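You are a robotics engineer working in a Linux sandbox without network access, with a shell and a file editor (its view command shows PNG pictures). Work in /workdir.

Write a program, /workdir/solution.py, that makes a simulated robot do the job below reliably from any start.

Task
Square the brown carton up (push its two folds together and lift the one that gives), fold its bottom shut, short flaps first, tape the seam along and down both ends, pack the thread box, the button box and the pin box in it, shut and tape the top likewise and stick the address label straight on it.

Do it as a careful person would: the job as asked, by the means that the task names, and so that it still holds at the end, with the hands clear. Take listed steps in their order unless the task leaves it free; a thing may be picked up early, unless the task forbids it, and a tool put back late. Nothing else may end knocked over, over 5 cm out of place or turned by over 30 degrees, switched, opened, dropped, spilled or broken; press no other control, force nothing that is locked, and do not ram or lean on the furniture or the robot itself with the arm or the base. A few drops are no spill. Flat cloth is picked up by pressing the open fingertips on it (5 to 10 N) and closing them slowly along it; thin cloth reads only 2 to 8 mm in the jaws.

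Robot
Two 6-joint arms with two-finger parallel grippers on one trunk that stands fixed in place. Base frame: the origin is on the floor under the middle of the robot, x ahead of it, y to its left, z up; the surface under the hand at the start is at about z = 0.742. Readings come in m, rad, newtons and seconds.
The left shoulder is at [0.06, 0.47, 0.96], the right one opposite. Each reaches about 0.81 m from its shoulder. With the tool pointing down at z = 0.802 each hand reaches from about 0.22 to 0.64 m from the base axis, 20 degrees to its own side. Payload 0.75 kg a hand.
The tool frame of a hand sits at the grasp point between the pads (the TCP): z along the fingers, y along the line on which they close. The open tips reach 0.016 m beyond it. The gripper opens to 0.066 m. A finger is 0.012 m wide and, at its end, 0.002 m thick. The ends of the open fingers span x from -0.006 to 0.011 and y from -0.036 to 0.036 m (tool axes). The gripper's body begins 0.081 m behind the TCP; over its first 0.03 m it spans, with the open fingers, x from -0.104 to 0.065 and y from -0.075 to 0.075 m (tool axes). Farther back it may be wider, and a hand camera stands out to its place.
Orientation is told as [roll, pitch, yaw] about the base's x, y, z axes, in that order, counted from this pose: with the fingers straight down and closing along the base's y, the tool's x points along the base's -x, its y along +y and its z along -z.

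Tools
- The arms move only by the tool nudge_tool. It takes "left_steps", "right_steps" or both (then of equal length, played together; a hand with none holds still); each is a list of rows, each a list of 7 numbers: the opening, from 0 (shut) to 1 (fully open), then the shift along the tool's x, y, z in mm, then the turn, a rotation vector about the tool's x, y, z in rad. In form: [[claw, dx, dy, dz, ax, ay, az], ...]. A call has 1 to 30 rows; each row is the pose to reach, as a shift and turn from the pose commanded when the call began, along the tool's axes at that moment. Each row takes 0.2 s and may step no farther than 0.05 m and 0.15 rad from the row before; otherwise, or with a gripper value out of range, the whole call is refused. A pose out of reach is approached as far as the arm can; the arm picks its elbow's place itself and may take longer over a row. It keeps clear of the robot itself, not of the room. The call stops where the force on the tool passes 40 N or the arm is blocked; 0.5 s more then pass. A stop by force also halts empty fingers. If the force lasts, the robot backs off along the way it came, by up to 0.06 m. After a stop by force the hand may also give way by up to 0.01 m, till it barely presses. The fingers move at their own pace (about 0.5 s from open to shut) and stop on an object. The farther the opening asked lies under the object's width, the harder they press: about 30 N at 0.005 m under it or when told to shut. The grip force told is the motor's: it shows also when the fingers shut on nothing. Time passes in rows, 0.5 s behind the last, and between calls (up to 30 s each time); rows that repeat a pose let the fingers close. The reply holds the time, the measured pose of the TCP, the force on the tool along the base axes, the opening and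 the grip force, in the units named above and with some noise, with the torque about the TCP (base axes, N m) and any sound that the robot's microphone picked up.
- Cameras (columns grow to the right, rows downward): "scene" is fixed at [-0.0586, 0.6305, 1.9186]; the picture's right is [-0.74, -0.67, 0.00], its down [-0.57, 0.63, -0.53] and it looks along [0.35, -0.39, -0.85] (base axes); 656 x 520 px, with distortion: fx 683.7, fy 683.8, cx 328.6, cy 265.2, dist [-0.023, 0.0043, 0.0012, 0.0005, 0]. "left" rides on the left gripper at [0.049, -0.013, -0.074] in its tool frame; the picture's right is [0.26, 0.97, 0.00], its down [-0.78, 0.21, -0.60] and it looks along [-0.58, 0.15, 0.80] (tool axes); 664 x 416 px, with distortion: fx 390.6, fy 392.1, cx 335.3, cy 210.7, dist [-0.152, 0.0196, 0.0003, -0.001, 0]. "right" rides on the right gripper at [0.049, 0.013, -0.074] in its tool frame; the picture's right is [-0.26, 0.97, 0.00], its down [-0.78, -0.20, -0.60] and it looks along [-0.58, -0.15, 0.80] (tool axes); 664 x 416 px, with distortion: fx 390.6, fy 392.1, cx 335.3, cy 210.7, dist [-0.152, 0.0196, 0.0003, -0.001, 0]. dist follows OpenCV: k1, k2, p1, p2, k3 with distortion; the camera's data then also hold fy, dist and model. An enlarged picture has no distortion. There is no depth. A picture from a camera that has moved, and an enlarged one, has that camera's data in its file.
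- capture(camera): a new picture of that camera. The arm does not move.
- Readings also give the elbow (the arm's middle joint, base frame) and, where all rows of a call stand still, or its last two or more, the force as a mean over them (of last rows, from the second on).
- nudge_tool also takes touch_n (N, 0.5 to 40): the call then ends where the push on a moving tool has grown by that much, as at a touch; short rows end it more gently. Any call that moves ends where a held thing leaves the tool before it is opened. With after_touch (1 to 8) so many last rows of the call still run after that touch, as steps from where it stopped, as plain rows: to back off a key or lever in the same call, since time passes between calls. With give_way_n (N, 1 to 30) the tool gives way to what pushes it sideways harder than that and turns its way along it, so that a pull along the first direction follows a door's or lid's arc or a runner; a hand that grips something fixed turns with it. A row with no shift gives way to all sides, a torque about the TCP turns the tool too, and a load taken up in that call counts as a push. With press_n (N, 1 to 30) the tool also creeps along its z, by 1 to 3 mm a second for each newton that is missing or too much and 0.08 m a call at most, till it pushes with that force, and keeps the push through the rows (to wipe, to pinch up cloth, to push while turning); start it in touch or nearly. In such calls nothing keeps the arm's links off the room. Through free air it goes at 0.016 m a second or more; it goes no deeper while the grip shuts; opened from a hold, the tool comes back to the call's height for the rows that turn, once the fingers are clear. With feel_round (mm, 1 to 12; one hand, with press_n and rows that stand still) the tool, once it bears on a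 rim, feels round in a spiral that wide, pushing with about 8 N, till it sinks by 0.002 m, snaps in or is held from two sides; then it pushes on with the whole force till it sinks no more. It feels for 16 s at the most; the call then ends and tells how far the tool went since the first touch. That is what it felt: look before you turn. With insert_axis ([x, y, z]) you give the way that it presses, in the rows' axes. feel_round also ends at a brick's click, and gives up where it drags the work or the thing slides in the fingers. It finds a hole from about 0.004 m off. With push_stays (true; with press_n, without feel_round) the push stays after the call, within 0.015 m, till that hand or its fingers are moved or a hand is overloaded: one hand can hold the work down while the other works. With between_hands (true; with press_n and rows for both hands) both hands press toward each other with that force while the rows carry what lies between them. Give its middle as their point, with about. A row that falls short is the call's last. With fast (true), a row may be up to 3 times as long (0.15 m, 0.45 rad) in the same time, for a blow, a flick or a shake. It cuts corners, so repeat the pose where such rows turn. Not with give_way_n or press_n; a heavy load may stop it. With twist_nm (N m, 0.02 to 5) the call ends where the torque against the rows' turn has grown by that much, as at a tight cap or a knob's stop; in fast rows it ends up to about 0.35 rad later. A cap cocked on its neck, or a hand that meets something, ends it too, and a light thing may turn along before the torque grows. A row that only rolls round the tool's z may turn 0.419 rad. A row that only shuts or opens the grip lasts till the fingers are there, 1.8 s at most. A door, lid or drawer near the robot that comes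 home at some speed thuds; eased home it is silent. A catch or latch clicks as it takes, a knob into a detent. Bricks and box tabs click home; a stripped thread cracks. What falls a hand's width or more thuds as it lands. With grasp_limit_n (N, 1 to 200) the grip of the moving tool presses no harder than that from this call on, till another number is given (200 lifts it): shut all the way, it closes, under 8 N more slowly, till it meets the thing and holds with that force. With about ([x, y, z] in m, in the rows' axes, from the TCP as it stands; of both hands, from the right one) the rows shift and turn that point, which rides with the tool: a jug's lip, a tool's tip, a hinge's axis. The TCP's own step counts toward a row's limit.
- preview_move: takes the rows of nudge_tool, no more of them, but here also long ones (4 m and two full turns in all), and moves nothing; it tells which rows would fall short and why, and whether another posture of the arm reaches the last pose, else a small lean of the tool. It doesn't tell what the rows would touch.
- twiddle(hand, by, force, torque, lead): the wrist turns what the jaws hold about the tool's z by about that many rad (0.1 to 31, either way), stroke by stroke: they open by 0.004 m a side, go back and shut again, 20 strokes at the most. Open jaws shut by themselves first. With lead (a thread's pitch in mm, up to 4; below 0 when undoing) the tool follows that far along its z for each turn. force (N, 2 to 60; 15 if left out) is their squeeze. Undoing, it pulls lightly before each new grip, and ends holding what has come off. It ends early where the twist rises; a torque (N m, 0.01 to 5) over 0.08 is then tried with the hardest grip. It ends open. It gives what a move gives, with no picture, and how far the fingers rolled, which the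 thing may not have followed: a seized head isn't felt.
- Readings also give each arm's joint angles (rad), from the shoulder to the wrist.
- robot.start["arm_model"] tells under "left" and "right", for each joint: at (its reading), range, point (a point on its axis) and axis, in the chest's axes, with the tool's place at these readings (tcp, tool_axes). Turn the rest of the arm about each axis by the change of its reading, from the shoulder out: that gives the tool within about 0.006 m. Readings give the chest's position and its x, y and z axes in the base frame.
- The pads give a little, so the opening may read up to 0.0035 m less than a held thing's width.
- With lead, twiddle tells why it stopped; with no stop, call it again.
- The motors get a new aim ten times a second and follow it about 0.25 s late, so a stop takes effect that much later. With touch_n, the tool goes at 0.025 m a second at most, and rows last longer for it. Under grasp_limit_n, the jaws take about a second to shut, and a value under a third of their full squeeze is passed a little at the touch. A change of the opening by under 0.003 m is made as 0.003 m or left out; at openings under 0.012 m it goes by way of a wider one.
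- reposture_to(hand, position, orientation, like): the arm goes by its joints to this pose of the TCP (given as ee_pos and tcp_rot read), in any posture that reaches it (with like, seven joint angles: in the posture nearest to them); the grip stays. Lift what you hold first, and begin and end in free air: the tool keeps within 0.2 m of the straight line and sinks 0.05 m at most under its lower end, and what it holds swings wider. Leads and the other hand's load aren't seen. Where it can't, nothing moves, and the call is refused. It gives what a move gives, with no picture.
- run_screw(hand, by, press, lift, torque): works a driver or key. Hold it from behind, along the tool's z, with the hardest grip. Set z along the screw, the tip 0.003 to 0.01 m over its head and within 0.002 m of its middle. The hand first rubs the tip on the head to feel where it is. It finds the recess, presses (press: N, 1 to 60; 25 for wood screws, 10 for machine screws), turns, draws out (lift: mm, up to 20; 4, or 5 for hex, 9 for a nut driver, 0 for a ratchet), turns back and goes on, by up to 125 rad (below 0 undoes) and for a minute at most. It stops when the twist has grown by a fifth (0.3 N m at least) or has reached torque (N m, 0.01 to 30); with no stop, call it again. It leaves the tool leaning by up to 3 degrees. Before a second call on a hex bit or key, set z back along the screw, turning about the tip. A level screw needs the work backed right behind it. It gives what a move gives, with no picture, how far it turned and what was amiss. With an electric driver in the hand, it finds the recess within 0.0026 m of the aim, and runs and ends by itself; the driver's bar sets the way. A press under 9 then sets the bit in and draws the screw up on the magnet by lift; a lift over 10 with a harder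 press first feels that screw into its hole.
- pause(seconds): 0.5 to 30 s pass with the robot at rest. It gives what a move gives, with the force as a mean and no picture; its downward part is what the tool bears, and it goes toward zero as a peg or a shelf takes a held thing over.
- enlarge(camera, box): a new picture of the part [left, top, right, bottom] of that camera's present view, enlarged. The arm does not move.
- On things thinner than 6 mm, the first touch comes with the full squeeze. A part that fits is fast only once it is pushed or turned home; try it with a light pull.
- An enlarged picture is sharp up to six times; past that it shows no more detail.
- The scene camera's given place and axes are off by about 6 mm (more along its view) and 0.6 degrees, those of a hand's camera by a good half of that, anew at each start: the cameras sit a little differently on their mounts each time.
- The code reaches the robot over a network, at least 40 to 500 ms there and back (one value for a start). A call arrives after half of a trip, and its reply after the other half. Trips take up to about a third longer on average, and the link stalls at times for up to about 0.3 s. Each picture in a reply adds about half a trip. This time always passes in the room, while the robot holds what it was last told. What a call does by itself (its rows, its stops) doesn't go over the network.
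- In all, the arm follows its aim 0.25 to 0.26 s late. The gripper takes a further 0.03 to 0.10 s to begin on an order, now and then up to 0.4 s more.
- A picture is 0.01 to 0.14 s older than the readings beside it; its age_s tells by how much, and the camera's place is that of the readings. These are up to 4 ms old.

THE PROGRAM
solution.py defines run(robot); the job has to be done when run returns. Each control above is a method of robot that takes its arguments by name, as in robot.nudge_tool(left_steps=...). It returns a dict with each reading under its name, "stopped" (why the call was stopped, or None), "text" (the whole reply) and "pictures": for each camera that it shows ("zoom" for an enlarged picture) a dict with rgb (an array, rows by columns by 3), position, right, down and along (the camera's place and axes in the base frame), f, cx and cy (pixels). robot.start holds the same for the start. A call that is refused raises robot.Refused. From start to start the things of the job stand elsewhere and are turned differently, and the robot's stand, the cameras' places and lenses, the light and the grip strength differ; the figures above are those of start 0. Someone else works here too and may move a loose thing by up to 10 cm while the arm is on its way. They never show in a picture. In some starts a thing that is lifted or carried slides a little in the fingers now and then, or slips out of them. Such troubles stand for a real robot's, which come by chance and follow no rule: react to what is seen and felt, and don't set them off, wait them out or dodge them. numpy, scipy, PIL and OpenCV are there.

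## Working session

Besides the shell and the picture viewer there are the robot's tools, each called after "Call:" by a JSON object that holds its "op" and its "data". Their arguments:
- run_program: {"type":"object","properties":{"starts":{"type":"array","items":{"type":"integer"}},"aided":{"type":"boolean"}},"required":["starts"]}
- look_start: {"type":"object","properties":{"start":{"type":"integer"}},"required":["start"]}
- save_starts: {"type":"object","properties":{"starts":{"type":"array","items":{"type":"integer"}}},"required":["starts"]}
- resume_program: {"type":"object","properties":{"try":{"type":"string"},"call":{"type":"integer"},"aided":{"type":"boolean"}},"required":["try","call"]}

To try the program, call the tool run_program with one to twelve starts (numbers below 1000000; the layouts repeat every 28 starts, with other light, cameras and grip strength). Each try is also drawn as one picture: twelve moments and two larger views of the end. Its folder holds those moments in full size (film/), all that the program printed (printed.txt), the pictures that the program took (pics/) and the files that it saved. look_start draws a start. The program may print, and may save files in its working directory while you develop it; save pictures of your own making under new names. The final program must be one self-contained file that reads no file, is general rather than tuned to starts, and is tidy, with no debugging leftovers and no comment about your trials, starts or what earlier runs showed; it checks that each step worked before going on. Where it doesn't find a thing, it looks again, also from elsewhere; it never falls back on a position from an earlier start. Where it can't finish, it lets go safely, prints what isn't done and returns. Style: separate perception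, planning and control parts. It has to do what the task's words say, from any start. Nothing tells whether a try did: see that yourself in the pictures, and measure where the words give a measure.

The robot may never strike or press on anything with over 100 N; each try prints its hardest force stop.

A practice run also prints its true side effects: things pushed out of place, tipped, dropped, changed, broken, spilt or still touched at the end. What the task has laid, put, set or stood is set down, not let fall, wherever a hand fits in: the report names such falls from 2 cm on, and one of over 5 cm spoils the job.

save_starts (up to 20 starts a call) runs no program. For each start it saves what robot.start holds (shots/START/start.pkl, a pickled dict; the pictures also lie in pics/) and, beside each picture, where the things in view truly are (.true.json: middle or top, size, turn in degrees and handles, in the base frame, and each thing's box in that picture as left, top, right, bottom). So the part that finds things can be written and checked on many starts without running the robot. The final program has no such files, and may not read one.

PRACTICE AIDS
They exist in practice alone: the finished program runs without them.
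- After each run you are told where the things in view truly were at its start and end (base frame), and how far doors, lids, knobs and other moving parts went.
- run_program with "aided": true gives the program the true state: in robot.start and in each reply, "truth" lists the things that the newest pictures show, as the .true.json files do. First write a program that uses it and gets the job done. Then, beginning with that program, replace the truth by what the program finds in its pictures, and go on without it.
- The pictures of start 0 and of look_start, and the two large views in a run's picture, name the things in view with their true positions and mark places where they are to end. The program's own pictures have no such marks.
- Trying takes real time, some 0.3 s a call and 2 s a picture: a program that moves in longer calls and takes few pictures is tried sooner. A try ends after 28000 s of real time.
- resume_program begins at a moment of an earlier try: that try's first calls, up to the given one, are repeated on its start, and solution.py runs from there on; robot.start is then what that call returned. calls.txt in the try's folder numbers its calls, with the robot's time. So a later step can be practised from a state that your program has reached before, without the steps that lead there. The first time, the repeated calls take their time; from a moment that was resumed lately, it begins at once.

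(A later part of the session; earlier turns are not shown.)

```bash
cd /workdir; cat src/60* src/70* src/80*
```

```text
# ======================================================================================
# Control
# ======================================================================================

class Stopped(Trouble):
    """The robot ended a move early."""


class Hand:
    """What is known of one arm. Poses are true ones, save sent and read, which are the robot's."""

    def __init__(self, side):
        self.side = side
        self.offsets = np.zeros(6)
        self.read_q = self.read = self.opening = self.force = None
        self.aim = Goal(grip=1.0, push=ZERO)
        self.sent, self.in_step = None, False
        self.rubbing, self.bias = np.zeros(6), np.zeros(6)
        self.let_go()

    def let_go(self):
        self.load, self.load_centre = 0.0, ZERO
        self.holding = self.held = self.cargo = self.tool_point = self.upright = None

    def hold(self, name, thing, balls):
        """Notes where the held thing is now; the balls cover it in its own frame."""
        self.holding, self.held = name, thing.carried(self.pose, HOME)
        self.cargo = cargo_of(self.held, balls)

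    def take_reading(self, reply):
        signs = vec(-1, 1, 1, -1, 1, -1) if self.side == LEFT else 1
        self.read_q = np.delete(reply[self.side + "_joint angles"], 2) * signs
        R = Rotation.from_euler("xyz", reply[self.side + "_tcp_rot"]).as_matrix() @ DOWN
        self.read = (np.array(reply[self.side + "_ee_pos"], float), R)
        self.opening = reply[self.side + "_grip_width"]
        self.force = np.array(reply[self.side + "_contact_force"], float)

    @property
    def q(self):
        return self.read_q + self.offsets

    @property
    def pose(self):
        return corrected(self.side, self.read_q, self.offsets, self.read)

    @property
    def aimed_q(self):
        q = nearest_form(posture(self.side, self.aim.p, self.aim.R), self.q)
        return self.q if np.isnan(q).any() else q

    @property
    def tips(self):
        p, R = self.pose
        return p + TIP * R[:, 2]

    def point(self, pose=None):
        p, R = pose or self.pose
        return p if self.tool_point is None else p + R @ self.tool_point

    def distance(self, goal):
        p, R = self.pose
        return norm(goal.p - p) + 0.1 * norm(rotvec(goal.R.T @ R))

    def nearest(self, commands):
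        return int(np.argmin([self.distance(command.goal) for command in commands]))

    def commands(self, path):
        """The poses to send so that the hand follows the path in spite of sag and friction."""
        p, R, pushes = (np.array([getattr(goal, key) for goal in path])
                        for key in ("p", "R", "push"))
        start = self.aimed_q
        q = joint_path(self.side, p, R, start)
        if joint_room(q).min() < 0:
            raise Trouble(f"the {self.side} hand cannot reach {p[joint_room(q).argmin()].round(3)}")
        chain = Chain(self.side, q)
        point = self.point((chain.p, chain.R))
        travel = np.diff(q, axis=0, prepend=start[None])
        if self.tool_point is None:
            gain = np.diff(pushes, axis=0, prepend=self.aim.push[None])
            travel += chain.torques(point, gain) / JOINT_STIFFNESS
        rubbing = [self.rubbing]
        for step in travel:
            rubbing.append(np.clip(rubbing[-1] + step / 0.003, -1, 1))
        torques = chain.torques(point, pushes) - chain.weight_torques(self.load, self.load_centre)
        sag = torques / JOINT_STIFFNESS
        lag = (JOINT_FRICTION + JOINT_DRAG * np.abs(sag)) * rubbing[1:]
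        sent = Chain(self.side, q - self.offsets + self.bias + sag + lag)
        return [Command(*entry) for entry in zip(sent.p, sent.R, path, rubbing[1:])]


class Command(NamedTuple):
    p: np.ndarray
    R: np.ndarray
    goal: Goal
    rubbing: np.ndarray


def steps_between(a, b, step, spin):
    return int(np.ceil(max(norm(b.p - a.p) / step, norm(rotvec(a.R.T @ b.R)) / spin) - 1e-6))


class Arms:
    """Moves the two hands along paths."""

    def __init__(self, robot):
        self.robot = robot
        self.hands = {side: Hand(side) for side in SIDES}
        self.sounds = []
        self._note(robot.start)
        for hand in self.hands.values():
            hand.sent = hand.read
            hand.aim = Goal(*hand.pose, 1.0, ZERO)

    def __getitem__(self, side):
        return self.hands[side]

    def _note(self, reply):
        if "left_ee_pos" in reply:
            for hand in self.hands.values():
                hand.take_reading(reply)
        self.sounds += str(reply.get("heard") or "").replace(",", " ").split()

    def call(self, tool, **arguments):
        try:
            reply = getattr(self.robot, tool)(**arguments)
        except self.robot.Refused as refusal:
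            raise Trouble(f"{tool} was refused: {refusal}") from None
        self._note(reply)
        return reply

    def wait(self, seconds):
        self.call("pause", seconds=seconds)

    def calibrate(self, side, offsets):
        hand = self[side]
        p, R = corrected(side, hand.aimed_q - hand.offsets, offsets - hand.offsets, hand.aim[:2])
        hand.aim, hand.offsets = hand.aim._replace(p=p, R=R), offsets

    def get_in_step(self, side):
        """In free air: sends a whole pose, so that what the robot was told is known again."""
        hand = self[side]
        if hand.in_step:
            return
        p, R = hand.read[0] + 0.015 * Z, hand.read[1]
        try:
            self.call("reposture_to", hand=side, position=p.tolist(),
                      orientation=Rotation.from_matrix(R @ DOWN).as_euler("xyz").tolist())
        except Trouble:
            return
        hand.sent, hand.in_step, hand.bias = (p, R), True, np.zeros(6)
        hand.aim = Goal(*hand.pose, hand.aim.grip, ZERO)

    def move(self, paths, step=0.03, spin=0.12, hold=0, restarts=0, **options):
        """Plays a goal or a list of goals for each hand named in paths, all in time.

        After a stop it goes on from where the hands are, so many times as restarts allows.
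        """
        paths = self._fill(paths, step, spin, hold)
        rows = self._limit({side: self[side].commands(path) for side, path in paths.items()})
        count = len(next(iter(rows.values())))
        turning = max(sum(norm(rotvec(a.R.T @ b.R)) for a, b in zip(row, row[1:]))
                      for row in rows.values())
        size = int(np.ceil(count / np.ceil(count / (30 if turning < 2.5 else 18))))
        for first in range(0, count, size):
            part = {side: row[first:first + size] for side, row in rows.items()}
            try:
                self._send(part, options)
            except Stopped:
                if not restarts:
                    raise
                done = first + max(self[side].nearest(row) for side, row in part.items())
                self.move({side: [command.goal for command in row[done:]] for side, row in rows.items()},
                          step, spin, 0, restarts - 1, **options)
                return

    def _fill(self, paths, step, spin, hold):
        filled = {side: [self[side].aim] for side in paths}
        for goals in zip(*([path] if isinstance(path, Goal) else path for path in paths.values())):
            ends = [(path[-1], Goal(*(old if new is None else new
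                                      for old, new in zip(path[-1], goal))))
                    for path, goal in zip(filled.values(), goals)]
            count = max(max(steps_between(a, b, step, spin), int(np.ceil(
                norm(b.push - a.push) / 4 - 1e-6)), 1) for a, b in ends)
            for path, (a, b) in zip(filled.values(), ends):
                path += [between(a, b, share)._replace(push=a.push + share * (b.push - a.push))
                         for share in np.arange(1, count + 1) / count]
        return {side: path[1:] + path[-1:] * hold for side, path in filled.items()}

    def _limit(self, rows):
        """Splits the steps that the robot would refuse as too long."""
        limited = {side: [Goal(*self[side].sent)] for side in rows}
        for commands in zip(*rows.values()):
            ends = [(row[-1], command) for row, command in zip(limited.values(), commands)]
            count = max(1, *(steps_between(a, b, 0.049, 0.148) for a, b in ends))
            for row, (a, b) in zip(limited.values(), ends):
                row += [between(a, b, share) for share in np.arange(1, count + 1) / count]
        return {side: row[1:] for side, row in limited.items()}

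    def _send(self, rows, options):
        steps = {}
        for side, row in rows.items():
            p, R = self[side].sent
            steps[side + "_steps"] = [
                np.r_[c.goal.grip, 1000 * R.T @ (c.p - p), rotvec(R.T @ c.R)].tolist() for c in row]
        reply = self.call("nudge_tool", **steps, **options)
        short = "out of reach" in reply["text"]
        for side, row in rows.items():
            hand, last = self[side], row[-1]
            if reply["stopped"] or short:
                last, hand.in_step = row[hand.nearest(row)], False
            hand.sent, hand.aim, hand.rubbing = last[:2], last.goal, last.rubbing
        if "commanded pose is now the measured" in reply["text"]:
            for hand in self.hands.values():
                hand.sent, hand.aim = hand.read, Goal(*hand.pose, hand.aim.grip, ZERO)
        for hand in (self[side] for side in rows):
            if hand.distance(hand.aim) > 0.07:
                short, hand.in_step = True, False
        if reply["stopped"] or short:
            raise Stopped(reply["stopped"] or "a hand could not follow its path")

    def shift(self, side, by, **options):
        aim = self[side].aim
        R = within_reach(side, aim.p + by, aim.R, ZERO, reach=0.598)
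        self.move({side: Goal(aim.p + by, R)}, **options)

    def lower(self, side, goal):
        """Goes down to a goal, or until the hand is held up."""
        hand = self[side]
        for stage in self._fill({side: goal}, 0.006, 0.1, 0)[side]:
            if hand.pose[0][2] - hand.aim.p[2] > 0.008:
                return
            self.move({side: stage})

    def grip(self, side, opening, hold=3, **options):
        self.move({side: Goal(grip=opening)}, hold=hold, **options)

    def settle(self, *sides, tolerance=0.001):
        """In free air: works off what the hands still lack of their aims."""
        for _ in range(3):
            paths = {}
            for hand in (self[side] for side in sides):
                if norm(hand.point() - hand.point(hand.aim[:2])) > tolerance:
                    error = hand.aimed_q - hand.q
                    error[np.abs(error) < 0.001] = 0
                    rubbing = np.where(error != 0, np.sign(error), hand.rubbing)
                    hand.bias = np.clip(
                        hand.bias + error * np.where(rubbing * hand.rubbing > 0, 1, 0.5), -0.06, 0.06)
                    hand.rubbing, paths[hand.side] = rubbing, hand.aim
            if not paths:
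                return
            self.move(paths)

    def level(self, side, height):
        """Works a hand to a height in small steps."""
        for _ in range(6):
            lack = height - self[side].pose[0][2]
            if abs(lack) > 0.0005:
                self.shift(side, np.clip(0.7 * lack, -0.002, 0.002) * Z)

    def feel(self, side, direction, distance=0.03, step=0.003):
        """Steps in a direction until the hand stays behind; returns where, or None."""
        hand, least = self[side], np.inf
        for _ in range(int(distance / step) + 1):
            self.shift(side, step * direction)
            lag = (hand.aim.p - hand.pose[0]) @ direction
            if lag - least > 0.9 * step:
                return hand.pose[0]
            least = min(lag, least + 0.0005)
        return None
class Workplace:
    """The arms, the cameras and what is known of the things on the table."""

    def __init__(self, robot):
        self.arms = Arms(robot)
        self.scene = {k: v for k, v in robot.start["pictures"]["scene"].items()}
        self.scene_eye = camera_pose(self.scene)[0]
        self.calibration = None
        self.things = {}
        self.gun_grasp = self.gun_home = self.gun_heading = self.closing_spot = None
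        self.stiffness = 1.0
        self.tumbled, self.carton_before = set(), []
        self.fixtures = {"table": TABLE, "clutter": CLUTTER, "poster": backdrop(0.56)}

    def blocks(self, skip=()):
        return (STAND + [block for name, block in self.fixtures.items() if name not in skip]
                + [block for name, thing in self.things.items() if name not in skip
                   for block in thing.blocks()])

    def others(self, name):
        return [thing for other, thing in self.things.items() if other != name]

    def fixed(self, without=None, boxes=False):
        """What the hands must keep clear of wherever they work, the table aside."""
        return Obstacles(self.blocks(("table", "mat", CARTON, LABEL, without, *(() if boxes else BOX_SIZES))))

    def put_down(self, side):
        hand = self.arms[side]
        self.things[hand.holding] = hand.held.carried(HOME, hand.pose)
        hand.let_go()

    def obstacles(self, side, skip=()):
        other = self.arms[OTHER[side]]
        return Obstacles(self.blocks(skip),
                         Chain(other.side, other.q).balls(other.aim.grip, other.cargo))

    def travel(self, side, goal, skip=(), room=0.025):
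        self.arms.get_in_step(side)
        route = plan_route(self.arms[side], goal, self.obstacles(side, skip), room)
        self.arms.move({side: route}, step=0.04, spin=0.14)

    def withdraw(self, side):
        """Eases a hand off whatever it touches or pinches, and backs it away."""
        hand = self.arms[side]
        p, R = hand.pose
        grip = 0.0 if hand.holding else min(1.0, hand.opening / JAW + 0.2)
        steps = [p - 0.03 * R[:, 2] + 0.015 * Z, p - 0.05 * R[:, 2] + 0.04 * Z]
        for goal in [Goal(p, R, grip, ZERO)] + [
                Goal(point, within_reach(side, point, R, ZERO)) for point in steps]:
            try:
                self.arms.move({side: goal}, step=0.01, hold=1)
            except Trouble:
                pass

    def take_places(self, goals):
        """Takes hands to their goals, after moving an arm aside that is in the way of one."""
        for side, goal in goals.items():
            mine = Chain(side, posture(side, goal.p, goal.R)).balls(1.0, self.arms[side].cargo)
            if gap_between(mine, self.obstacles(side).balls) < 0.03:
                self.rest(OTHER[side], around(goal.p, 0.1))
        for side, goal in goals.items():
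            self.travel(side, goal)

    def rest(self, side, targets):
        self.travel(side, plan_rest(self.arms[side], targets, self.obstacles(side), self.scene_eye))

    def shoot(self, camera, box=None):
        if box is None:
            picture = self.arms.call("capture", camera=camera)["pictures"][camera]
        else:
            picture = self.arms.call("enlarge", camera=camera, box=box)["pictures"]["zoom"]
        centres, radii = zip(*(Chain(side, self.arms[side].q).silhouette(
            self.arms[side].opening / JAW) for side in SIDES))
        q = None if camera == "scene" else self.arms[camera].read_q
        return Shot(camera, picture, q, (np.vstack(centres), np.concatenate(radii)))

    def shoot_closely(self, point, radius):
        """An enlarged picture of the scene camera round a point, or the whole if that is off it."""
        position, axes = camera_pose(self.scene)
        x, y, depth = (point - position) @ axes
        centre = self.scene["f"] * vec(x, y) / depth + (self.scene["cx"], self.scene["cy"])
        half = max(self.scene["f"] * radius / depth, 45) * vec(1.2, 1)
        size = self.scene["rgb"].shape[1::-1]
        low, high = np.clip(centre - half, 0, size), np.clip(centre + half, 0, size)
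        if (high - low).min() < 40:
            return self.shoot("scene")
        return self.shoot("scene", [int(v) for v in (*low, *high)])

    def view(self, camera):
        return self.calibration.view(self.shoot(camera))

    def close_view(self, point, radius):
        return self.calibration.view(self.shoot_closely(point, radius))

    def look(self, side, point, radius, direction, distance=0.27):
        """Takes the hand's camera to a place from which it sees round a point; gives its view."""
        self.travel(side, plan_look(self.arms[side], around(point, radius), direction, distance,
                                    self.obstacles(side), self.scene_eye))
        return self.view(side)
# ======================================================================================
# The job
# ======================================================================================

MIDDLE = vec(0.43, 0.03, MAT_Z)
WHOLE_TABLE = (0.2, 0.75, -0.6, 0.65)
LOOKS = (vec(0.3, 0, -1), vec(0.2, 0.7, -1), vec(0.9, 0, -1), vec(0.2, -0.6, -1))


def calibrate(place):
    """Finds the mat, and from pictures of it the errors of both arms and all cameras."""
    for side in SIDES:
        place.rest(side, around(MIDDLE, 0.2))
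    shots = [place.shoot("scene")]
    view = View(shots[0].picture, shots[0].balls)
    mat = sightings(Thing(MAT_SHAPE, MIDDLE, LEVEL), [view], WHOLE_TABLE, (-8, 0, 8))[0]
    mat = refine(mat, [view], (0.02, 0.02, 0, 0, 0, 5))
    poster = find_poster(mat, view)
    place.fixtures["poster"] = poster_block(poster) if poster else backdrop(mat.p[0] + 0.17)
    shots.append(place.shoot_closely(mat.p, 0.24))
    for attempt in range(3):
        for side in SIDES:
            for goal in plan_calibration(place.arms[side], mat, place.obstacles(side), 8, attempt):
                place.travel(side, goal)
                shots.append(place.shoot(side))
            place.rest(side, around(mat.p, 0.2))
        calibration = Calibration(mat)
        cameras = [shot.camera for shot in calibration.fit(shots)]
        if min(map(cameras.count, SIDES)) >= 6 and "scene" in cameras:
            break
        mat = calibration.mat
    else:
        raise Trouble("the pictures of the mat do not agree with one another")
    place.calibration = calibration
    for side in SIDES:
        place.arms.calibrate(side, calibration.offsets(side))
    place.things["mat"] = calibration.mat


def scan(place):
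    """Views of the whole table from the scene camera and both hands."""
    middle = place.things["mat"].p
    for side in SIDES:
        place.rest(side, around(middle, 0.2))
    views = [place.view("scene")] + [place.close_view(middle + y * Y, 0.25) for y in (-0.35, 0, 0.35)]
    for (side, y), x in itertools.product(zip(SIDES, (0.35, -0.33)), (-0.06, 0.14)):
        if not place.arms[side].holding:
            views.append(place.look(side, middle + vec(x, y, 0.02), 0.15, LOOKS[0], 0.33))
    return views


def recognise(place, name, views):
    """A thing's likeliest place in the views, and whether they leave no doubt of it."""
    kind, others, fits = KINDS[name], place.others(name), []
    if name in place.things:
        fits.append(best_fit([place.things[name]], views, others))
    if not fits or fits[0][1] < kind.least:
        thing, fit = find(kind, views, WHOLE_TABLE, others)
        fits.append((right_way_round(thing, views) if name == CARTON else thing, fit))
        if name in place.tumbled and name in BOX_SIZES:
            fits.append(find(on_its_side(name), views, WHOLE_TABLE, others))
    thing, fit = max(fits, key=lambda entry: entry[1] - 0.05 * (entry is not fits[0]))
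    print("recognise", name, thing.p.round(3), round(heading(thing.R[:, 0])), [round(float(f[1]), 2) for f in fits])
    return thing, fit >= kind.least


def locate(place, name, views):
    """Finds a thing on the table in the views; failing that, looks again from elsewhere."""
    radius = KINDS[name].radius
    thing, sure = recognise(place, name, views)
    for attempt in range(2 * len(LOOKS)):
        if sure:
            break
        if attempt % len(LOOKS) == 2:
            views = scan(place)
        else:
            side = LEFT if thing.p[1] > 0 else RIGHT
            views = [place.look(side, thing.p, radius, LOOKS[attempt % len(LOOKS)], 0.2 + radius / 2),
                     place.close_view(thing.p, radius + 0.1)] + views[:1] * (attempt > 0)
        thing, sure = recognise(place, name, views)
    if not sure:
        raise Trouble(f"the {name} is not to be found")
    place.things[name] = thing
    return thing


def find_lost(place, names):
    """Looks for those of the named things that are neither in a hand nor at a known place."""
    for name in names:
        if name not in (*place.things, *(place.arms[side].holding for side in SIDES)):
            place.tumbled.add(name)
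            locate(place, name, scan(place))


def has_moved(place, name, views, tolerance=0.004):
    """Looks whether a thing still lies where it was taken to lie."""
    before = place.things[name]
    after = locate(place, name, views)
    return norm(after.p - before.p) > tolerance or abs(turned_by(name, before, after)) > 7


def turned_by(name, before, after):
    return wrap(heading(after.R[:, 0]) - heading(before.R[:, 0]), KINDS[name].period)


def last_look(place, name, views, path):
    """A path to a thing, shifted to where the views show it; None if it has moved far."""
    before = place.things[name]
    if has_moved(place, name, views, 0.01):
        return None
    after = place.things[name]
    change = turn(Z, turned_by(name, before, after))
    return [goal._replace(p=after.p + change @ (goal.p - before.p), R=change @ goal.R)
            for goal in path]


def survey(place):
    views, doubtful = scan(place), []
    for name in KINDS:
        thing, sure = recognise(place, name, views)
        if sure:
            place.things[name] = thing
        else:
            doubtful.append(name)
    for name in doubtful:
        locate(place, name, views)
    del place.fixtures["clutter"]
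```

```bash
cd /workdir; cat src/82* src/90*
```

```text
def take_box(place, name, along, tilts):
    """Grips a box with the left hand and lifts it off the table."""
    arms = place.arms
    for _ in range(6):
        size = box_extent(name, place.things[name])
        path, _ = easiest(LEFT, box_grasps(place.things[name], size, along, tilts),
                          Obstacles(place.blocks(("table", "mat", name))))
        place.travel(LEFT, path[0])
        path = last_look(place, name, [place.view(LEFT), place.close_view(path[1].p, 0.12)], path)
        if not path:
            continue
        above, goal = path
        arms.move({LEFT: goal.by(0.03 * Z)})
        arms.settle(LEFT)
        arms.move({LEFT: goal}, step=0.01)
        arms.grip(LEFT, 0.0, hold=6, grasp_limit_n=12)
        arms[LEFT].hold(name, place.things.pop(name), box_balls(name))
        try:
            arms.move({LEFT: goal.by(0.018 * Z, grip=0.0)}, step=0.008)
        except Stopped:
            pass
        if abs(arms[LEFT].opening - size[1]) < 0.005:
            return
        arms.move({LEFT: goal._replace(grip=0.0)}, step=0.008)
        place.put_down(LEFT)
        arms.move({LEFT: [goal, goal, above]}, step=0.015)
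    raise Trouble(f"the {name} could not be picked up")


def set_box_down(place, keep_clear):
    """Sets the box in the left hand down on the table, away from the given balls."""
    arms, hand = place.arms, place.arms[LEFT]
    name = hand.holding
    goal = plan_parking(hand, keep_clear, Obstacles(place.blocks(("table", "mat"))),
                        place.things["mat"])
    place.travel(LEFT, goal.by(0.018 * Z), room=0.004)
    arms.move({LEFT: goal.by(0.001 * Z)}, step=0.008)
    arms.grip(LEFT, 1.0)
    place.put_down(LEFT)
    arms.shift(LEFT, 0.07 * Z)
    locate(place, name, [place.view(LEFT), place.close_view(goal.p, 0.12)])


def carton_views(place, radius=0.25):
    carton = place.things[CARTON]
    return [place.close_view(carton.edge_points(slice(None)).mean(0), radius)] + [place.view(side) for side in SIDES]


def slide_flat(place, target):
    """Presses on the flat carton with both hands and slides it toward the target."""
    arms, carton = place.arms, place.things[CARTON]
    paths, end = plan_slide(carton, target, place.fixed(boxes=True), 6)
    for side in SIDES:
        place.rest(side, around(carton.p, 0.2))
    for side, path in paths.items():
        place.travel(side, path[0].by(0.05 * Z, push=ZERO))
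    if has_moved(place, CARTON, carton_views(place), 0.01):
        return
    arms.move({side: [path[0].by(0.012 * Z, push=ZERO), path[0]] for side, path in paths.items()}, step=0.012)
    arms.move(paths, step=0.012, hold=2)
    arms.move({side: [path[-1].by(push=ZERO), path[-1].by(0.08 * Z, push=ZERO)] for side, path in paths.items()})
    for side in SIDES:
        place.rest(side, around(carton.p, 0.2))
    place.things[CARTON] = end
    locate(place, CARTON, carton_views(place))


def lay_out(place):
    """Makes room, and slides the flat carton to where both hands can get at its folds."""
    mat = place.things["mat"]
    for _ in range(14):
        carton = place.things[CARTON]
        target = plan_flat_place(carton, place.fixed(), mat)
        costs = [flat_place_cost(spot, place.fixed(), mat) for spot in (carton, target)]
        print("lay out", carton.p.round(3), heading(carton.u), target.p.round(3), heading(target.u), costs)
        if costs[0] < costs[1] + 0.25:
            target = carton
        needed = room_needed(carton, target)
        in_the_way = [name for name in BOX_SIZES if name in place.things
                      and Obstacles(place.things[name].blocks()).gap(*needed) < 0.008]
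        if place.arms[LEFT].holding:
            set_box_down(place, needed)
        elif in_the_way:
            name = max(in_the_way, key=lambda name: place.things[name].p[1])
            take_box(place, name, 0.0, (0, 10, 20))
            set_box_down(place, needed)
        elif target is carton:
            return
        else:
            slide_flat(place, target)
    raise Trouble("the flat carton could not be slid to a place with room to square it up")


def track(place, views, loose=(), guesses=()):
    """Follows the opened carton in the views; tells whether they leave no doubt of it."""
    carton, fit = track_carton([place.things[CARTON], *guesses], views, place.others(CARTON), loose)
    print("track", carton.centre.round(3), round(heading(carton.u)), carton.joints[:5].round(), round(float(fit), 2))
    if fit > 0.35:
        place.things[CARTON] = carton
    return fit > 0.35


def spot_carton(place, guesses=()):
    """Finds the opened carton anywhere in the scene camera's view, before the hands move."""
    carton, fit = search_carton([place.things[CARTON], *guesses], place.view("scene"),
                                place.others(CARTON))
    print("spot", carton.centre.round(3), round(heading(carton.u)), carton.R[2, 2].round(1), round(float(fit), 2))
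    if fit > 0.3:
        place.things[CARTON] = carton


def inspect(place, loose=(), guesses=()):
    """Looks at the opened carton with the scene camera and each free hand; gives the views."""
    for ahead, aside in ((0.35, 0.5), (0.8, 0.15), (0.0, 0.9)):
        centre = place.things[CARTON].centre
        views = [place.look(side, centre, 0.15, vec(ahead, sign * aside, -1), 0.34)
                 for side, sign in zip(SIDES, (-1, 1)) if not place.arms[side].holding]
        views.insert(0, place.close_view(centre, 0.26))
        if track(place, views, loose, guesses):
            return views
        spot_carton(place, guesses)
    raise Trouble("the carton does not look as it should")


def carton_has_moved(place, tolerance=0.004):
    """A last look, with the hands in their places, at whether the carton is where it was."""
    before = place.things[CARTON]
    if not track(place, carton_views(place, 0.26)):
        inspect(place)
        return True
    return apart(before, place.things[CARTON]) > tolerance


def feel_for_folds(place, rises):
    """Sets the shut tips against the folds of the flat carton, so high above the mat."""
    arms, carton = place.arms, place.things[CARTON]
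    spots = {side: beside_fold(side, carton, place.things["mat"]) for side in SIDES}
    arms.move({side: goal.by(0.011 * Z) for side, (goal, _) in spots.items()})
    arms.settle(*SIDES)
    folds, heights = at_folds(carton, 2, 0, 0, 24, -0.002), {}
    for side, (goal, ground) in spots.items():
        touch = arms.feel(side, -Z)
        if touch is None or abs(touch[2] - goal.p[2]) > 0.006:
            raise Trouble("a hand did not come down on the table beside its fold")
        heights[side] = touch[2] + MAT_Z - ground + rises[side]
        arms.move({side: Goal(vec(*goal.p[:2], heights[side] + 0.002))})
    arms.move({side: Goal(vec(*folds[side].p[:2], heights[side])) for side in SIDES}, step=0.003)
    for side in SIDES:
        arms.level(side, heights[side])


def prise_open(place, rises):
    """Pushes the folds of the flat carton together and lifts the one that gives.

    The push grows until the folds come nearer; gives how much stiffer than usual they are.
    """
    arms, carton = place.arms, place.things[CARTON]
    feel_for_folds(place, rises)
    left, right, u = arms[LEFT].aim, arms[RIGHT].aim, carton.u
    stages = [{LEFT: left.by(push=squeeze * u), RIGHT: right.by(lift * Z, push=-squeeze * u)}
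              for squeeze, lift in PRISING]
    arms.move(both(stages[:1]), hold=1)
    span = norm(arms[RIGHT].tips - arms[LEFT].tips)
    if abs(span - LENGTH - WIDTH) < 0.012:
        arms.move(both(stages[1:]), step=0.002)
        for squeeze in np.arange(PRISING[-1][0], min(hardest_squeeze(carton), 24), 2):
            goals = at_folds(carton, OPENING[0][0], 0, squeeze, OPENING[0][3])
            goals[LEFT] = left.by(push=goals[LEFT].push)
            arms.move(goals, step=0.003, hold=2)
            closer = span - norm(arms[RIGHT].tips - arms[LEFT].tips)
            print("prise", squeeze, round(span, 4), round(closer, 4))
            if closer > 0.025:
                break
            if closer > 0.0058:
                return (squeeze / PRISING[-1][0]) ** 0.7
    arms.move(both([stages[0], {LEFT: left, RIGHT: right}]), step=0.006)
    raise Trouble("the fold did not give")


def square_up(place, rises):
    """Opens the carton past square, so that it springs back to square."""
    arms, carton = place.arms, place.things[CARTON]
    flat = carton.corner_angle < 12
    stages = [stage for stage in OPENING[1:] + OVERFOLDING if stage[0] > carton.corner_angle]
    tilt = 24 if flat else stages[0][3]
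    ready = at_folds(carton, carton.corner_angle, 0, 0, tilt, 0.007 if flat else 0.02)
    place.take_places({side: goal.by(0.05 * Z) for side, goal in ready.items()})
    if has_moved(place, CARTON, carton_views(place)) if flat else carton_has_moved(place):
        return
    if flat:
        place.stiffness = prise_open(place, rises)
    else:
        arms.move(both([ready, at_folds(carton, carton.corner_angle, 0, 3, tilt)]), step=0.008)
    arms.move(both([at_folds(carton, corner, lift, place.stiffness * squeeze, tilt)
                    for corner, lift, squeeze, tilt in stages]), step=0.008)
    arms.wait(10)
    arms.move(both([at_folds(carton, *stage) for stage in LAYING_BACK]), step=0.008)
    away = at_folds(carton, *AWAY)
    arms.move({side: [goal.by(0.01 * Z), goal.by(0.06 * Z)] for side, goal in away.items()},
              step=0.015)
    place.things[CARTON] = carton.with_joints(0, 88)
    inspect(place, loose=(0,))


def closing_place(place, top):
    return plan_closing_place(place.fixed(boxes=True), place.fixed(without=GUN),
                              place.things["mat"], top)


def stand_up(place):
    """Takes the lying carton by its upper wall and stands it on its top flaps."""
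    arms, hand, carton = place.arms, place.arms[LEFT], place.things[CARTON]
    target, path, _ = plan_standing_up(carton, closing_place(place, False),
                                       place.fixed(boxes=True), place.things["mat"])
    entry, carrying = path[:len(STANDING_ENTRY)], path[len(STANDING_ENTRY):]
    place.rest(RIGHT, around(target.top, 0.15))
    place.travel(LEFT, entry[0])
    if carton_has_moved(place, 0.006):
        return
    arms.settle(LEFT)
    arms.move({LEFT: entry[1:]}, step=0.015)
    arms.grip(LEFT, 0.0, grasp_limit_n=200)
    standing, place.carton_before = target.with_joints(0, carton.corner_angle), [carton]
    place.things[CARTON] = standing.at(standing.p + target.centre - standing.centre)
    arms.move({LEFT: carrying[:-1]}, step=0.02, restarts=1)
    if hand.pose[0][2] - hand.aim.p[2] < 0.008:
        arms.settle(LEFT)
    arms.lower(LEFT, carrying[-1])
    arms.grip(LEFT, 0.4)
    p, R = carrying[-1][:2]
    arms.move({LEFT: [Goal(point, within_reach(LEFT, point, turn(target.v, -lean) @ R, ZERO))
                      for point, lean in ((p + max(0.04, hand.aim.p[2] - p[2]) * Z, 14),
                                          (p + 0.11 * Z, 28))]})
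    spot_carton(place, [carton])
    inspect(place, loose=(0,), guesses=[carton])
    place.carton_before = []
def recover(place):
    """After trouble: backs the hands off, and notes what they have lost."""
    for side in SIDES:
        hand = place.arms[side]
        if hand.holding not in (None, LABEL) and hand.opening < 0.012:
            hand.let_go()
        place.withdraw(side)


def persist(place, step, done, look_again, tries=6):
    """Repeats a step until it is seen to be done."""
    reason, troubled = "it did not work", False
    for _ in range(tries):
        try:
            if troubled:
                recover(place)
                look_again(place)
                if done(place):
                    return
            troubled = False
            step(place)
            if done(place):
                return
        except Trouble as trouble:
            reason, troubled = trouble, True
            print(f"Trying again, as {trouble}.")
    raise Trouble(reason)


def look_for_carton(place):
    """Finds the carton again, flat or opened to any angle, and with its flaps as they are."""
    carton = place.things[CARTON]
    if carton.R[2, 2] > 0.5:
        covered = carton.joints[list(LONG_FLAPS)].min() > 30
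        flaps = LONG_FLAPS if covered else LONG_FLAPS + SHORT_FLAPS
        spot_carton(place, place.carton_before)
        inspect(place, flaps if carton.is_rigid else (0, *flaps), place.carton_before)
    elif carton.corner_angle > 50:
        spot_carton(place)
        inspect(place, loose=(0,))
    else:
        find_lost(place, BOX_SIZES)
        place.things[CARTON] = carton.with_joints(0, max(carton.corner_angle, 8))
        inspect(place, loose=(0,))


def square_carton(place):
    rises = itertools.cycle(TIP_RISES)

    def step(place):
        if place.things[CARTON].corner_angle < 12:
            lay_out(place)
        square_up(place, dict(zip(SIDES, next(rises))))

    persist(place, step, lambda place: place.things[CARTON].corner_angle > 78, look_for_carton, 9)


def stand_carton(place):
    def step(place):
        if place.things[CARTON].corner_angle < 65:
            square_carton(place)
        stand_up(place)

    persist(place, step, lambda place: place.things[CARTON].R[2, 2] > 0.9, look_for_carton)


def bring_to_closing_place(place):
    """Draws the carton to where the hands can shut and tape it, unless they can where it is."""
    carton = place.things[CARTON]
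    if place.closing_spot and apart(carton, place.closing_spot) < 0.008:
        return
    target, leeways = closing_place(place, carton.is_rigid), itertools.count(0.5, 0.4)

    def cost(carton):
        costs = (top_costs if carton.is_rigid else bottom_costs)(carton, place.fixed(without=GUN))
        return standing_cost(carton, place.fixed(boxes=True), place.things["mat"]) + sum(costs)

    def is_there(place):
        carton = place.things[CARTON]
        print("closing place", carton.centre.round(3), round(heading(carton.u)), target.centre.round(3), round(heading(target.u)), round(cost(carton), 2), round(cost(target), 2))
        return apart(carton, target) < 0.012 or cost(carton) < cost(target) + next(leeways)

    if not is_there(place):
        persist(place, lambda place: draw_along(place, target), is_there, look_for_carton)
    place.closing_spot = place.things[CARTON]


def shut_flaps(place):
    for short, pair, angle in ((True, SHORT_FLAPS, 74), (False, LONG_FLAPS, 36)):
        def step(place):
            if place.things[CARTON].joints[UPPER + BACK] < 15:
                bring_to_closing_place(place)
            fold_flaps(place, short)

        persist(place, step, lambda place: place.things[CARTON].joints[list(pair)].min() > angle,
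                look_for_carton)


def tape_up(place):
    hand = place.arms[RIGHT]

    def find_gun(place):
        find_lost(place, [GUN])
        if GUN in place.things:
            locate(place, GUN, gun_views(place))

    def return_gun(place):
        if hand.holding:
            persist(place, put_gun, lambda place: not hand.holding, find_gun)

    def step(place):
        if not hand.holding:
            persist(place, take_gun, lambda place: hand.holding, find_gun, 8)
        if start_strip(place):
            run_strip(place)
            end_strip(place)
            return_gun(place)

    def look_again(place):
        return_gun(place)
        find_gun(place)
        look_for_carton(place)

    persist(place, step, lambda place: not hand.holding and tape_is_on(place), look_again, 5)


def turn_carton_over(place):
    persist(place, turn_over, lambda place: place.things[CARTON].is_rigid, look_for_carton)


def pack_boxes(place):
    for name in PACKING:
        persist(place, lambda place: pack(place, name), lambda place: is_packed(place, name),
                inspect)


def stick_label(place):
    def step(place):
        if not place.arms[RIGHT].holding:
            take_label(place)
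        if place.arms[RIGHT].holding:
            lay_label(place)

    persist(place, step, lambda place: LABEL in place.things, inspect)
    if not label_is_on(place):
        raise Trouble("the label does not lie straight on the carton")


def tidy_up(place):
    """Swings the gun back if it had to be swung to be reached, and takes the hands away."""
    def lack(place):
        return wrap(place.gun_heading - heading(place.things[GUN].R[:, 0]))

    if place.gun_heading is not None and abs(lack(place)) > 15:
        persist(place, lambda place: swing_gun(place, lack(place)),
                lambda place: abs(lack(place)) < 15, lambda place: locate(place, GUN, scan(place)))
    for side in SIDES:
        place.rest(side, around(place.things[CARTON].top, 0.15))


def give_up(place):
    """Backs off and sets down what the hands hold."""
    recover(place)
    try:
        if place.arms[LEFT].holding:
            set_box_down(place, footprint(place.things[CARTON]))
        if place.arms[RIGHT].holding == GUN:
            put_gun(place)
        if place.arms[RIGHT].holding == LABEL:
            place.travel(RIGHT, next(label_grasps(place.things[FEEDER]))[0]._replace(grip=0.0))
            place.arms.grip(RIGHT, 1.0)
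    except Trouble as trouble:
        print(f"A hand still holds something, as {trouble}.")


STEPS = ((calibrate, "finding the mat"), (survey, "finding the things"),
         (square_carton, "squaring the carton up"), (stand_carton, "standing it up"),
         (shut_flaps, "shutting its bottom"), (tape_up, "taping its bottom"),
         (turn_carton_over, "turning it over"), (pack_boxes, "packing the boxes"),
         (bring_to_closing_place, "turning it round"), (shut_flaps, "shutting its top"),
         (tape_up, "taping its top"), (stick_label, "sticking the label on"),
         (tidy_up, "tidying up"))


def run(robot):
    place = Workplace(robot)
    for index, (step, _) in enumerate(STEPS):
        try:
            step(place)
        except Trouble as trouble:
            give_up(place)
            left = ", ".join(name for _, name in STEPS[index:])
            print(f"Stopped, as {trouble}. Not done: {left}.")
            return
```

```bash
cd /workdir; cat src/84* src/86*
```

```text
def fold_flaps(place, short):
    """Folds a pair of the upper flaps farther than they are to stay, as they spring back."""
    arms, carton = place.arms, place.things[CARTON]
    fold, back = (SHORT_FOLD, SHORT_RETURN) if short else (LONG_FOLD, LONG_RETURN)
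    paths, cost = folding_paths(carton, short, fold + back, place.fixed())
    print("fold", cost)
    place.take_places({side: path[0] for side, path in paths.items()})
    if carton_has_moved(place):
        return
    arms.settle(*SIDES)
    arms.move({side: path[1:len(fold)] for side, path in paths.items()}, step=0.01)
    arms.wait(15)
    arms.move({side: path[len(fold):] for side, path in paths.items()}, step=0.02)
    pair = SHORT_FLAPS if short else LONG_FLAPS
    joints = carton.joints.copy()
    joints[list(pair)] = 85 if short else 52
    place.things[CARTON] = carton.at(joints=joints)
    inspect(place, loose=pair)


def note_gun(hand, gun):
    hand.hold(GUN, gun, GUN_BALLS)
    hand.load, hand.load_centre = GUN_MASS, hand.held.p
    hand.tool_point, hand.upright = hand.held.point(ROLLER), hand.held.R[:, 2]


def measure_gun(place, views):
    """Finds how the gun lies in the right hand; tells whether it is there at all."""
    hand = place.arms[RIGHT]
    if abs(hand.opening - HANDLE_WIDTH) > 0.006:
        return False
    expected = hand.held.carried(HOME, hand.pose)
    gun, fit = fit_held_gun(expected, hand.pose, views, list(place.things.values()))
    print("gun", round(float(fit), 2), (expected.R.T @ (gun.point(ROLLER) - expected.point(ROLLER)) * 1000).round(), np.degrees(rotvec(expected.R.T @ gun.R)).round())
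    if fit > 0.3:
        note_gun(hand, gun)
    return fit > 0.3


def gun_views(place):
    return [place.view(RIGHT), place.close_view(place.things[GUN].point(GUN_GRASP), 0.22)]


def swing_gun(place, angle):
    """Swings the gun about its roll, where it lies."""
    arms, gun = place.arms, place.things[GUN]
    path = easiest(RIGHT, gun_swings(gun, angle), place.fixed(without=GUN))[0]
    place.take_places({RIGHT: path[0]})
    path = last_look(place, GUN, gun_views(place), path)
    if not path:
        return
    arms.move({RIGHT: path[0]})
    arms.settle(RIGHT)
    arms.move({RIGHT: path[1:3]}, step=0.01, hold=1)
    arms.move({RIGHT: path[3:]}, step=0.008)
    place.things[GUN] = swung(gun, angle)
    locate(place, GUN, gun_views(place))


def take_gun(place):
    """Grips the gun by its handle; lifted, it swings down until it bears on the palm."""
    arms, hand, gun = place.arms, place.arms[RIGHT], place.things[GUN]
    angle = plan_gun_swing(gun, place.fixed(without=GUN))
    if angle:
        if place.gun_heading is None:
            place.gun_heading = heading(gun.R[:, 0])
        swing_gun(place, angle)
        return
    path = easiest(RIGHT, gun_grasps(gun), place.fixed(without=GUN))[0]
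    place.take_places({RIGHT: path[0]})
    path = last_look(place, GUN, gun_views(place), path)
    if not path:
        return
    goal, gun = path[1], place.things[GUN]
    arms.move({RIGHT: goal.by(0.025 * Z)})
    arms.settle(RIGHT)
    arms.move({RIGHT: goal}, step=0.01)
    arms.grip(RIGHT, 0.0, hold=4, grasp_limit_n=200)
    if abs(hand.opening - HANDLE_WIDTH) > 0.006:
        raise Trouble("the fingers missed the handle of the gun")
    if place.gun_home is None:
        place.gun_grasp, place.gun_home = goal, gun
    del place.things[GUN]
    note_gun(hand, HANGING_GUN.carried(HOME, hand.pose))
    hand.tool_point, hand.load_centre = None, vec(0.05, 0, 0.03)
    arms.move({RIGHT: gun_lift(goal)}, step=0.005, restarts=1)
    note_gun(hand, hand.held.carried(HOME, hand.pose))


def put_gun(place):
    """Lays the gun down where it was taken from; it swings back as its roller meets the table."""
    arms, hand, goal = place.arms, place.arms[RIGHT], place.gun_grasp._replace(grip=0.0)
    low, high = gun_lift(goal)
    place.travel(RIGHT, high)
    hand.tool_point = None
    arms.move({RIGHT: low}, step=0.01)
    arms.move({RIGHT: goal}, step=0.005, restarts=1)
    hand.let_go()
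    place.things[GUN], place.gun_home = place.gun_home, None
    arms.grip(RIGHT, 0.6)
    arms.shift(RIGHT, 0.08 * Z)
    locate(place, GUN, gun_views(place))


def bear_down(place, path, force):
    """Brings the left hand down along a path to the top of the carton, and keeps it pressed."""
    arms, goal = place.arms, path[-1]
    arms.settle(LEFT)
    arms.move({LEFT: [goal.by(0.025 * Z), goal.by(push=-5 * Z), goal.by(push=-force * Z)]}, step=0.01)
    print("bear", (arms[LEFT].pose[0] - goal.p).round(4))
    if abs(arms[LEFT].pose[0][2] - goal.p[2]) > 0.008:
        raise Trouble("the left hand did not come to rest on the shut flaps")


def lift_off(place):
    """Lifts the left hand off the carton; its tips are drawn back first, as they may have sunk in."""
    aim = place.arms[LEFT].aim
    back, share = unit(-aim.R[:, 2] * vec(1, 1, 0)), norm(aim.push) / 16
    place.arms.move({LEFT: [aim.by(by * back, push=share * (pull * back - down * Z))
                            for by, pull, down in EASING_OFF]}, step=0.002, hold=1)
    place.arms.shift(LEFT, 0.06 * Z)


def roll(place, stages, hold=0):
    """Takes the gun through stages of the taping; gives the sounds that it made."""
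    arms, heard = place.arms, len(place.arms.sounds)
    arms.move({RIGHT: taping_path(place.things[CARTON], arms[RIGHT].held, stages)},
              step=0.006, spin=0.05, hold=hold, restarts=1)
    return arms.sounds[heard:]


def start_strip(place):
    """Rolls tape up the far end and on to the long flaps, which the left hand holds shut."""
    arms, hand, carton = place.arms, place.arms[RIGHT], place.things[CARTON]
    hold = easiest(LEFT, seam_holds(carton), place.fixed())[0]
    place.take_places({LEFT: hold[0], RIGHT: taping_path(carton, hand.held, TAPE_NEAR)[0]})
    if carton_has_moved(place):
        return False
    bear_down(place, hold, 16)
    place.things[CARTON] = place.things[CARTON].with_joints(UPPER, 90, 90, 90, 90)
    if not measure_gun(place, [place.view(LEFT), place.close_view(hand.point() + 0.07 * Z, 0.2)]):
        raise Trouble("the gun is not in the hand as it should be")
    roll(place, TAPE_NEAR[1:])
    arms.settle(RIGHT, tolerance=0.003)
    roll(place, TAPE_UP, hold=2)
    for stages in (TAPE_OVER, TAPE_IN):
        roll(place, stages)
        arms.settle(RIGHT, tolerance=0.004)
    roll(place, TAPE_ON)
    return True


def run_strip(place):
    lift_off(place)
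    hold = easiest(LEFT, side_holds(place.things[CARTON]), place.fixed())[0]
    place.travel(LEFT, hold[0])
    bear_down(place, hold, 16)
    roll(place, TAPE_ALONG)


def press_on_end(place):
    """Presses the roller on the near end somewhat harder than the tape needs to unwind.

    Pressed there, the gun turns in the fingers and prises them open. Gives the force, and how
    much lower the roller then is than the hand's pose tells.
    """
    hand, carton = place.arms[RIGHT], place.things[CARTON]
    along, above, rise, _, down = TAPE_PRESS[0]
    opening, sunk, heard = hand.opening, 0.004, []
    for force in END_PRESSES:
        unwinding = "rip" in heard
        heard += roll(place, [(along, above + 0.85 * sunk, rise, force, down)])
        beyond = (hand.point() - carton.top) @ carton.u + ROLLER_AT_END
        sunk = 0.004 + 1.1 * max(beyond, 0)
        if force >= 5 and unwinding or force >= 8 and hand.opening - opening > 0.003:
            break
    return force, sunk


def end_strip(place):
    """Rolls the tape down the near end, and tilts the gun until its teeth cut it."""
    roll(place, TAPE_OFF)
    place.arms.settle(RIGHT, tolerance=0.004)
    force, sunk = press_on_end(place)
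    along, _, rise, _, down = TAPE_PRESS[0]
    roll(place, [(along, sunk - TAPE_TAIL, rise, force, down)])
    for rise in (44, 52, 60, 68):
        if "snap" in roll(place, [(along, sunk - TAPE_TAIL, rise, min(force, 7), 0)]):
            break
    roll(place, TAPE_AWAY[:2])
    lift_off(place)
    place.rest(LEFT, around(place.things[CARTON].top, 0.15))
    roll(place, TAPE_AWAY[2:])


def tape_is_on(place):
    """Looks at the seam and both ends of the carton."""
    carton = place.things[CARTON]
    views = [place.look(side, carton.top + sign * 0.09 * carton.u, 0.06, -sign * carton.u - 1.2 * Z, 0.22)
             for side, sign in zip(SIDES, (-1, 1))]
    for side in SIDES:
        place.rest(side, around(carton.top, 0.15))
    views.insert(0, place.close_view(carton.centre, 0.2))
    if not track(place, views):
        views += inspect(place)
    marks = tape_marks(place.things[CARTON], views)
    print("tape", marks.round(2))
    return not (marks < 0.08).any()
def turn_over(place):
    """Squeezes the carton between two opposite upright edges and turns it about that diagonal."""
    arms, carton = place.arms, place.things[CARTON]
    target = plan_packing_place(place.fixed(boxes=True), place.things["mat"], carton)
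    stages = turning_over(carton, target)
    place.take_places({side: at_edge(side, *stages[0], out=0.045) for side in SIDES})
    if carton_has_moved(place):
        return
    arms.move(edge_paths(stages[:1], out=0.012))
    arms.settle(*SIDES)
    arms.move(edge_paths(stages[:1]), step=0.004)
    arms.move(edge_paths(stages[:1], 9), hold=2)
    place.things[CARTON], place.carton_before = target, [carton]
    arms.move(edge_paths(stages, 9), step=0.012, spin=0.07, restarts=2)
    arms.move(edge_paths(stages[-1:]), step=0.01)
    arms.move(edge_paths(stages[-1:], out=0.05), step=0.01)
    spot_carton(place, [carton])
    inspect(place, guesses=[carton])
    place.carton_before = []


def pack(place, name):
    """Takes a box by one end, lowers it into the carton until it nears the floor and lets go."""
    arms, hand = place.arms, place.arms[LEFT]
    if not hand.holding:
        place.rest(RIGHT, around(place.things[CARTON].top, 0.15))
        take_box(place, name, BOX_SIZES[name][0] / 2 - 0.018, range(PACKING[name][1], 22, 4))
        arms.shift(LEFT, 0.04 * Z, step=0.015)
    way_in, way_out = packing_path(place.things[CARTON], hand.held, name)
    place.travel(LEFT, way_in[0])
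    if carton_has_moved(place):
        return
    arms.settle(LEFT)
    arms.move({LEFT: way_in[1:3]}, step=0.02)
    arms.move({LEFT: way_in[3:]}, step=0.008, spin=0.06)
    arms.grip(LEFT, min(1.0, (hand.opening + 0.012) / JAW))
    hand.let_go()
    arms.move({LEFT: way_out}, step=0.02)


def is_packed(place, name):
    """Looks into the carton for a box that is neither on the table nor in the hand."""
    if name in place.things or place.arms[LEFT].holding:
        return False
    for side, direction in ((LEFT, -Z), (RIGHT, 0.3 * X - Z), (LEFT, 0.4 * Y - Z)):
        view = place.look(side, place.things[CARTON].centre, 0.08, direction, 0.28)
        share = share_in_carton(place.things[CARTON], name, [view])
        print("in carton", name, share)
        if share > 0.15:
            return True
    find_lost(place, [name])
    return False


def draw_along(place, target):
    """Pinches the near short flap of the open carton and draws the carton to the target."""
    arms, carton = place.arms, place.things[CARTON]
    above, *path = easiest(LEFT, turning_paths(carton, target), place.fixed())[0]
    place.rest(RIGHT, around(target.top, 0.15))
    place.travel(LEFT, above)
    if carton_has_moved(place):
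        return
    arms.settle(LEFT)
    arms.move({LEFT: path[0]}, step=0.015)
    arms.grip(LEFT, 0.0, hold=4, grasp_limit_n=200)
    arms.move({LEFT: [goal.by(0.004 * Z, grip=0.0) for goal in path] + [path[-1].by(grip=0.0)]},
              step=0.012, spin=0.06)
    arms.grip(LEFT, 0.6)
    arms.shift(LEFT, -0.08 * path[-1].R[:, 2])
    place.things[CARTON] = glide(carton, target, 1)
    inspect(place)


def take_label(place):
    """Pinches the label's free end and peels it off the feeder."""
    arms, hand, feeder = place.arms, place.arms[RIGHT], place.things[FEEDER]
    place.things[FEEDER] = Thing(FEEDER_SHAPE, feeder.p, feeder.R)
    path = easiest(RIGHT, label_grasps(place.things[FEEDER]), place.fixed(without=FEEDER))[0]
    place.take_places({RIGHT: path[0]})
    path = last_look(place, FEEDER, [place.view(RIGHT), place.close_view(path[1].p, 0.14)], path)
    if not path:
        return
    above, goal, *path = path
    arms.move({RIGHT: above})
    arms.settle(RIGHT)
    arms.move({RIGHT: goal}, step=0.01)
    arms.settle(RIGHT)
    arms.move({RIGHT: path[0]}, hold=2, grasp_limit_n=200)
    arms.move({RIGHT: path[1]}, hold=4)
    arms.move({RIGHT: path[2:]}, step=0.005)
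    hand.hold(LABEL, pinched_label(-90).carried(HOME, hand.pose), LABEL_BALLS)
    feeder = place.things[FEEDER]
    place.things[FEEDER] = Thing(BARE_FEEDER_SHAPE, feeder.p, feeder.R)


def lay_label(place):
    """Lays the label on the carton; the left hand holds it while the right lets go, and wipes."""
    arms, hand, carton = place.arms, place.arms[RIGHT], place.things[CARTON]
    place.take_places({RIGHT: label_path(carton, hand.held, LABEL_LAYING)[0]})
    expected = hand.held.carried(HOME, hand.pose)
    views = [place.look(LEFT, expected.p, 0.06, vec(0.1, -0.6, -1), 0.22), place.close_view(expected.p, 0.12)]
    label, fit = fit_held_label(expected, hand.pose, views, list(place.things.values()))
    print("label", fit, (expected.R.T @ (label.p - expected.p)).round(4), np.degrees(rotvec(expected.R.T @ label.R)).round(1))
    if fit < 0.4:
        hand.let_go()
        raise Trouble("the label is not in the hand")
    hand.hold(LABEL, label, LABEL_BALLS)
    if carton_has_moved(place):
        return
    carton, held = place.things[CARTON], hand.held
    path = label_path(carton, held, LABEL_LAYING)
    arms.move({RIGHT: path[0]}, step=0.01)
    arms.settle(RIGHT)
    arms.move({RIGHT: path[1:]}, step=0.006, spin=0.06)
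    hand.let_go()
    place.things[LABEL] = laid_label(carton)
    wipe = easiest(LEFT, wiping_paths(carton), place.fixed())[0]
    place.travel(LEFT, wipe[0], room=0.012)
    bear_down(place, wipe, 12)
    leave = label_path(carton, held, LABEL_LEAVING, 0.15)
    arms.move({RIGHT: leave[0]}, step=0.004, hold=3)
    arms.move({RIGHT: leave[1]}, step=0.004)
    arms.move({LEFT: wipe[1].by(-0.035 * carton.u, push=-8 * Z)}, step=0.005)
    arms.move({RIGHT: leave[2]}, step=0.01)
    arms.move({LEFT: wipe[1].by(0.047 * carton.u, push=-8 * Z)}, step=0.005)
    lift_off(place)


def label_is_on(place):
    """Looks whether the label lies flat and straight on the top of the carton."""
    carton = place.things[CARTON]
    label = laid_label(carton)
    place.rest(RIGHT, around(carton.top, 0.15))
    views = [place.look(LEFT, label.p, 0.07, -Z, 0.22)]
    place.rest(LEFT, around(carton.top, 0.15))
    label, fit = best_fit([label], views + [place.close_view(label.p, 0.14)], [carton])
    print("label on", fit, carton.R.T @ (label.p - carton.top), heading(label.R[:, 0]) - heading(carton.u))
    return fit > 0.5 and norm(label.R[:, 0] - carton.u) < np.radians(8)
```

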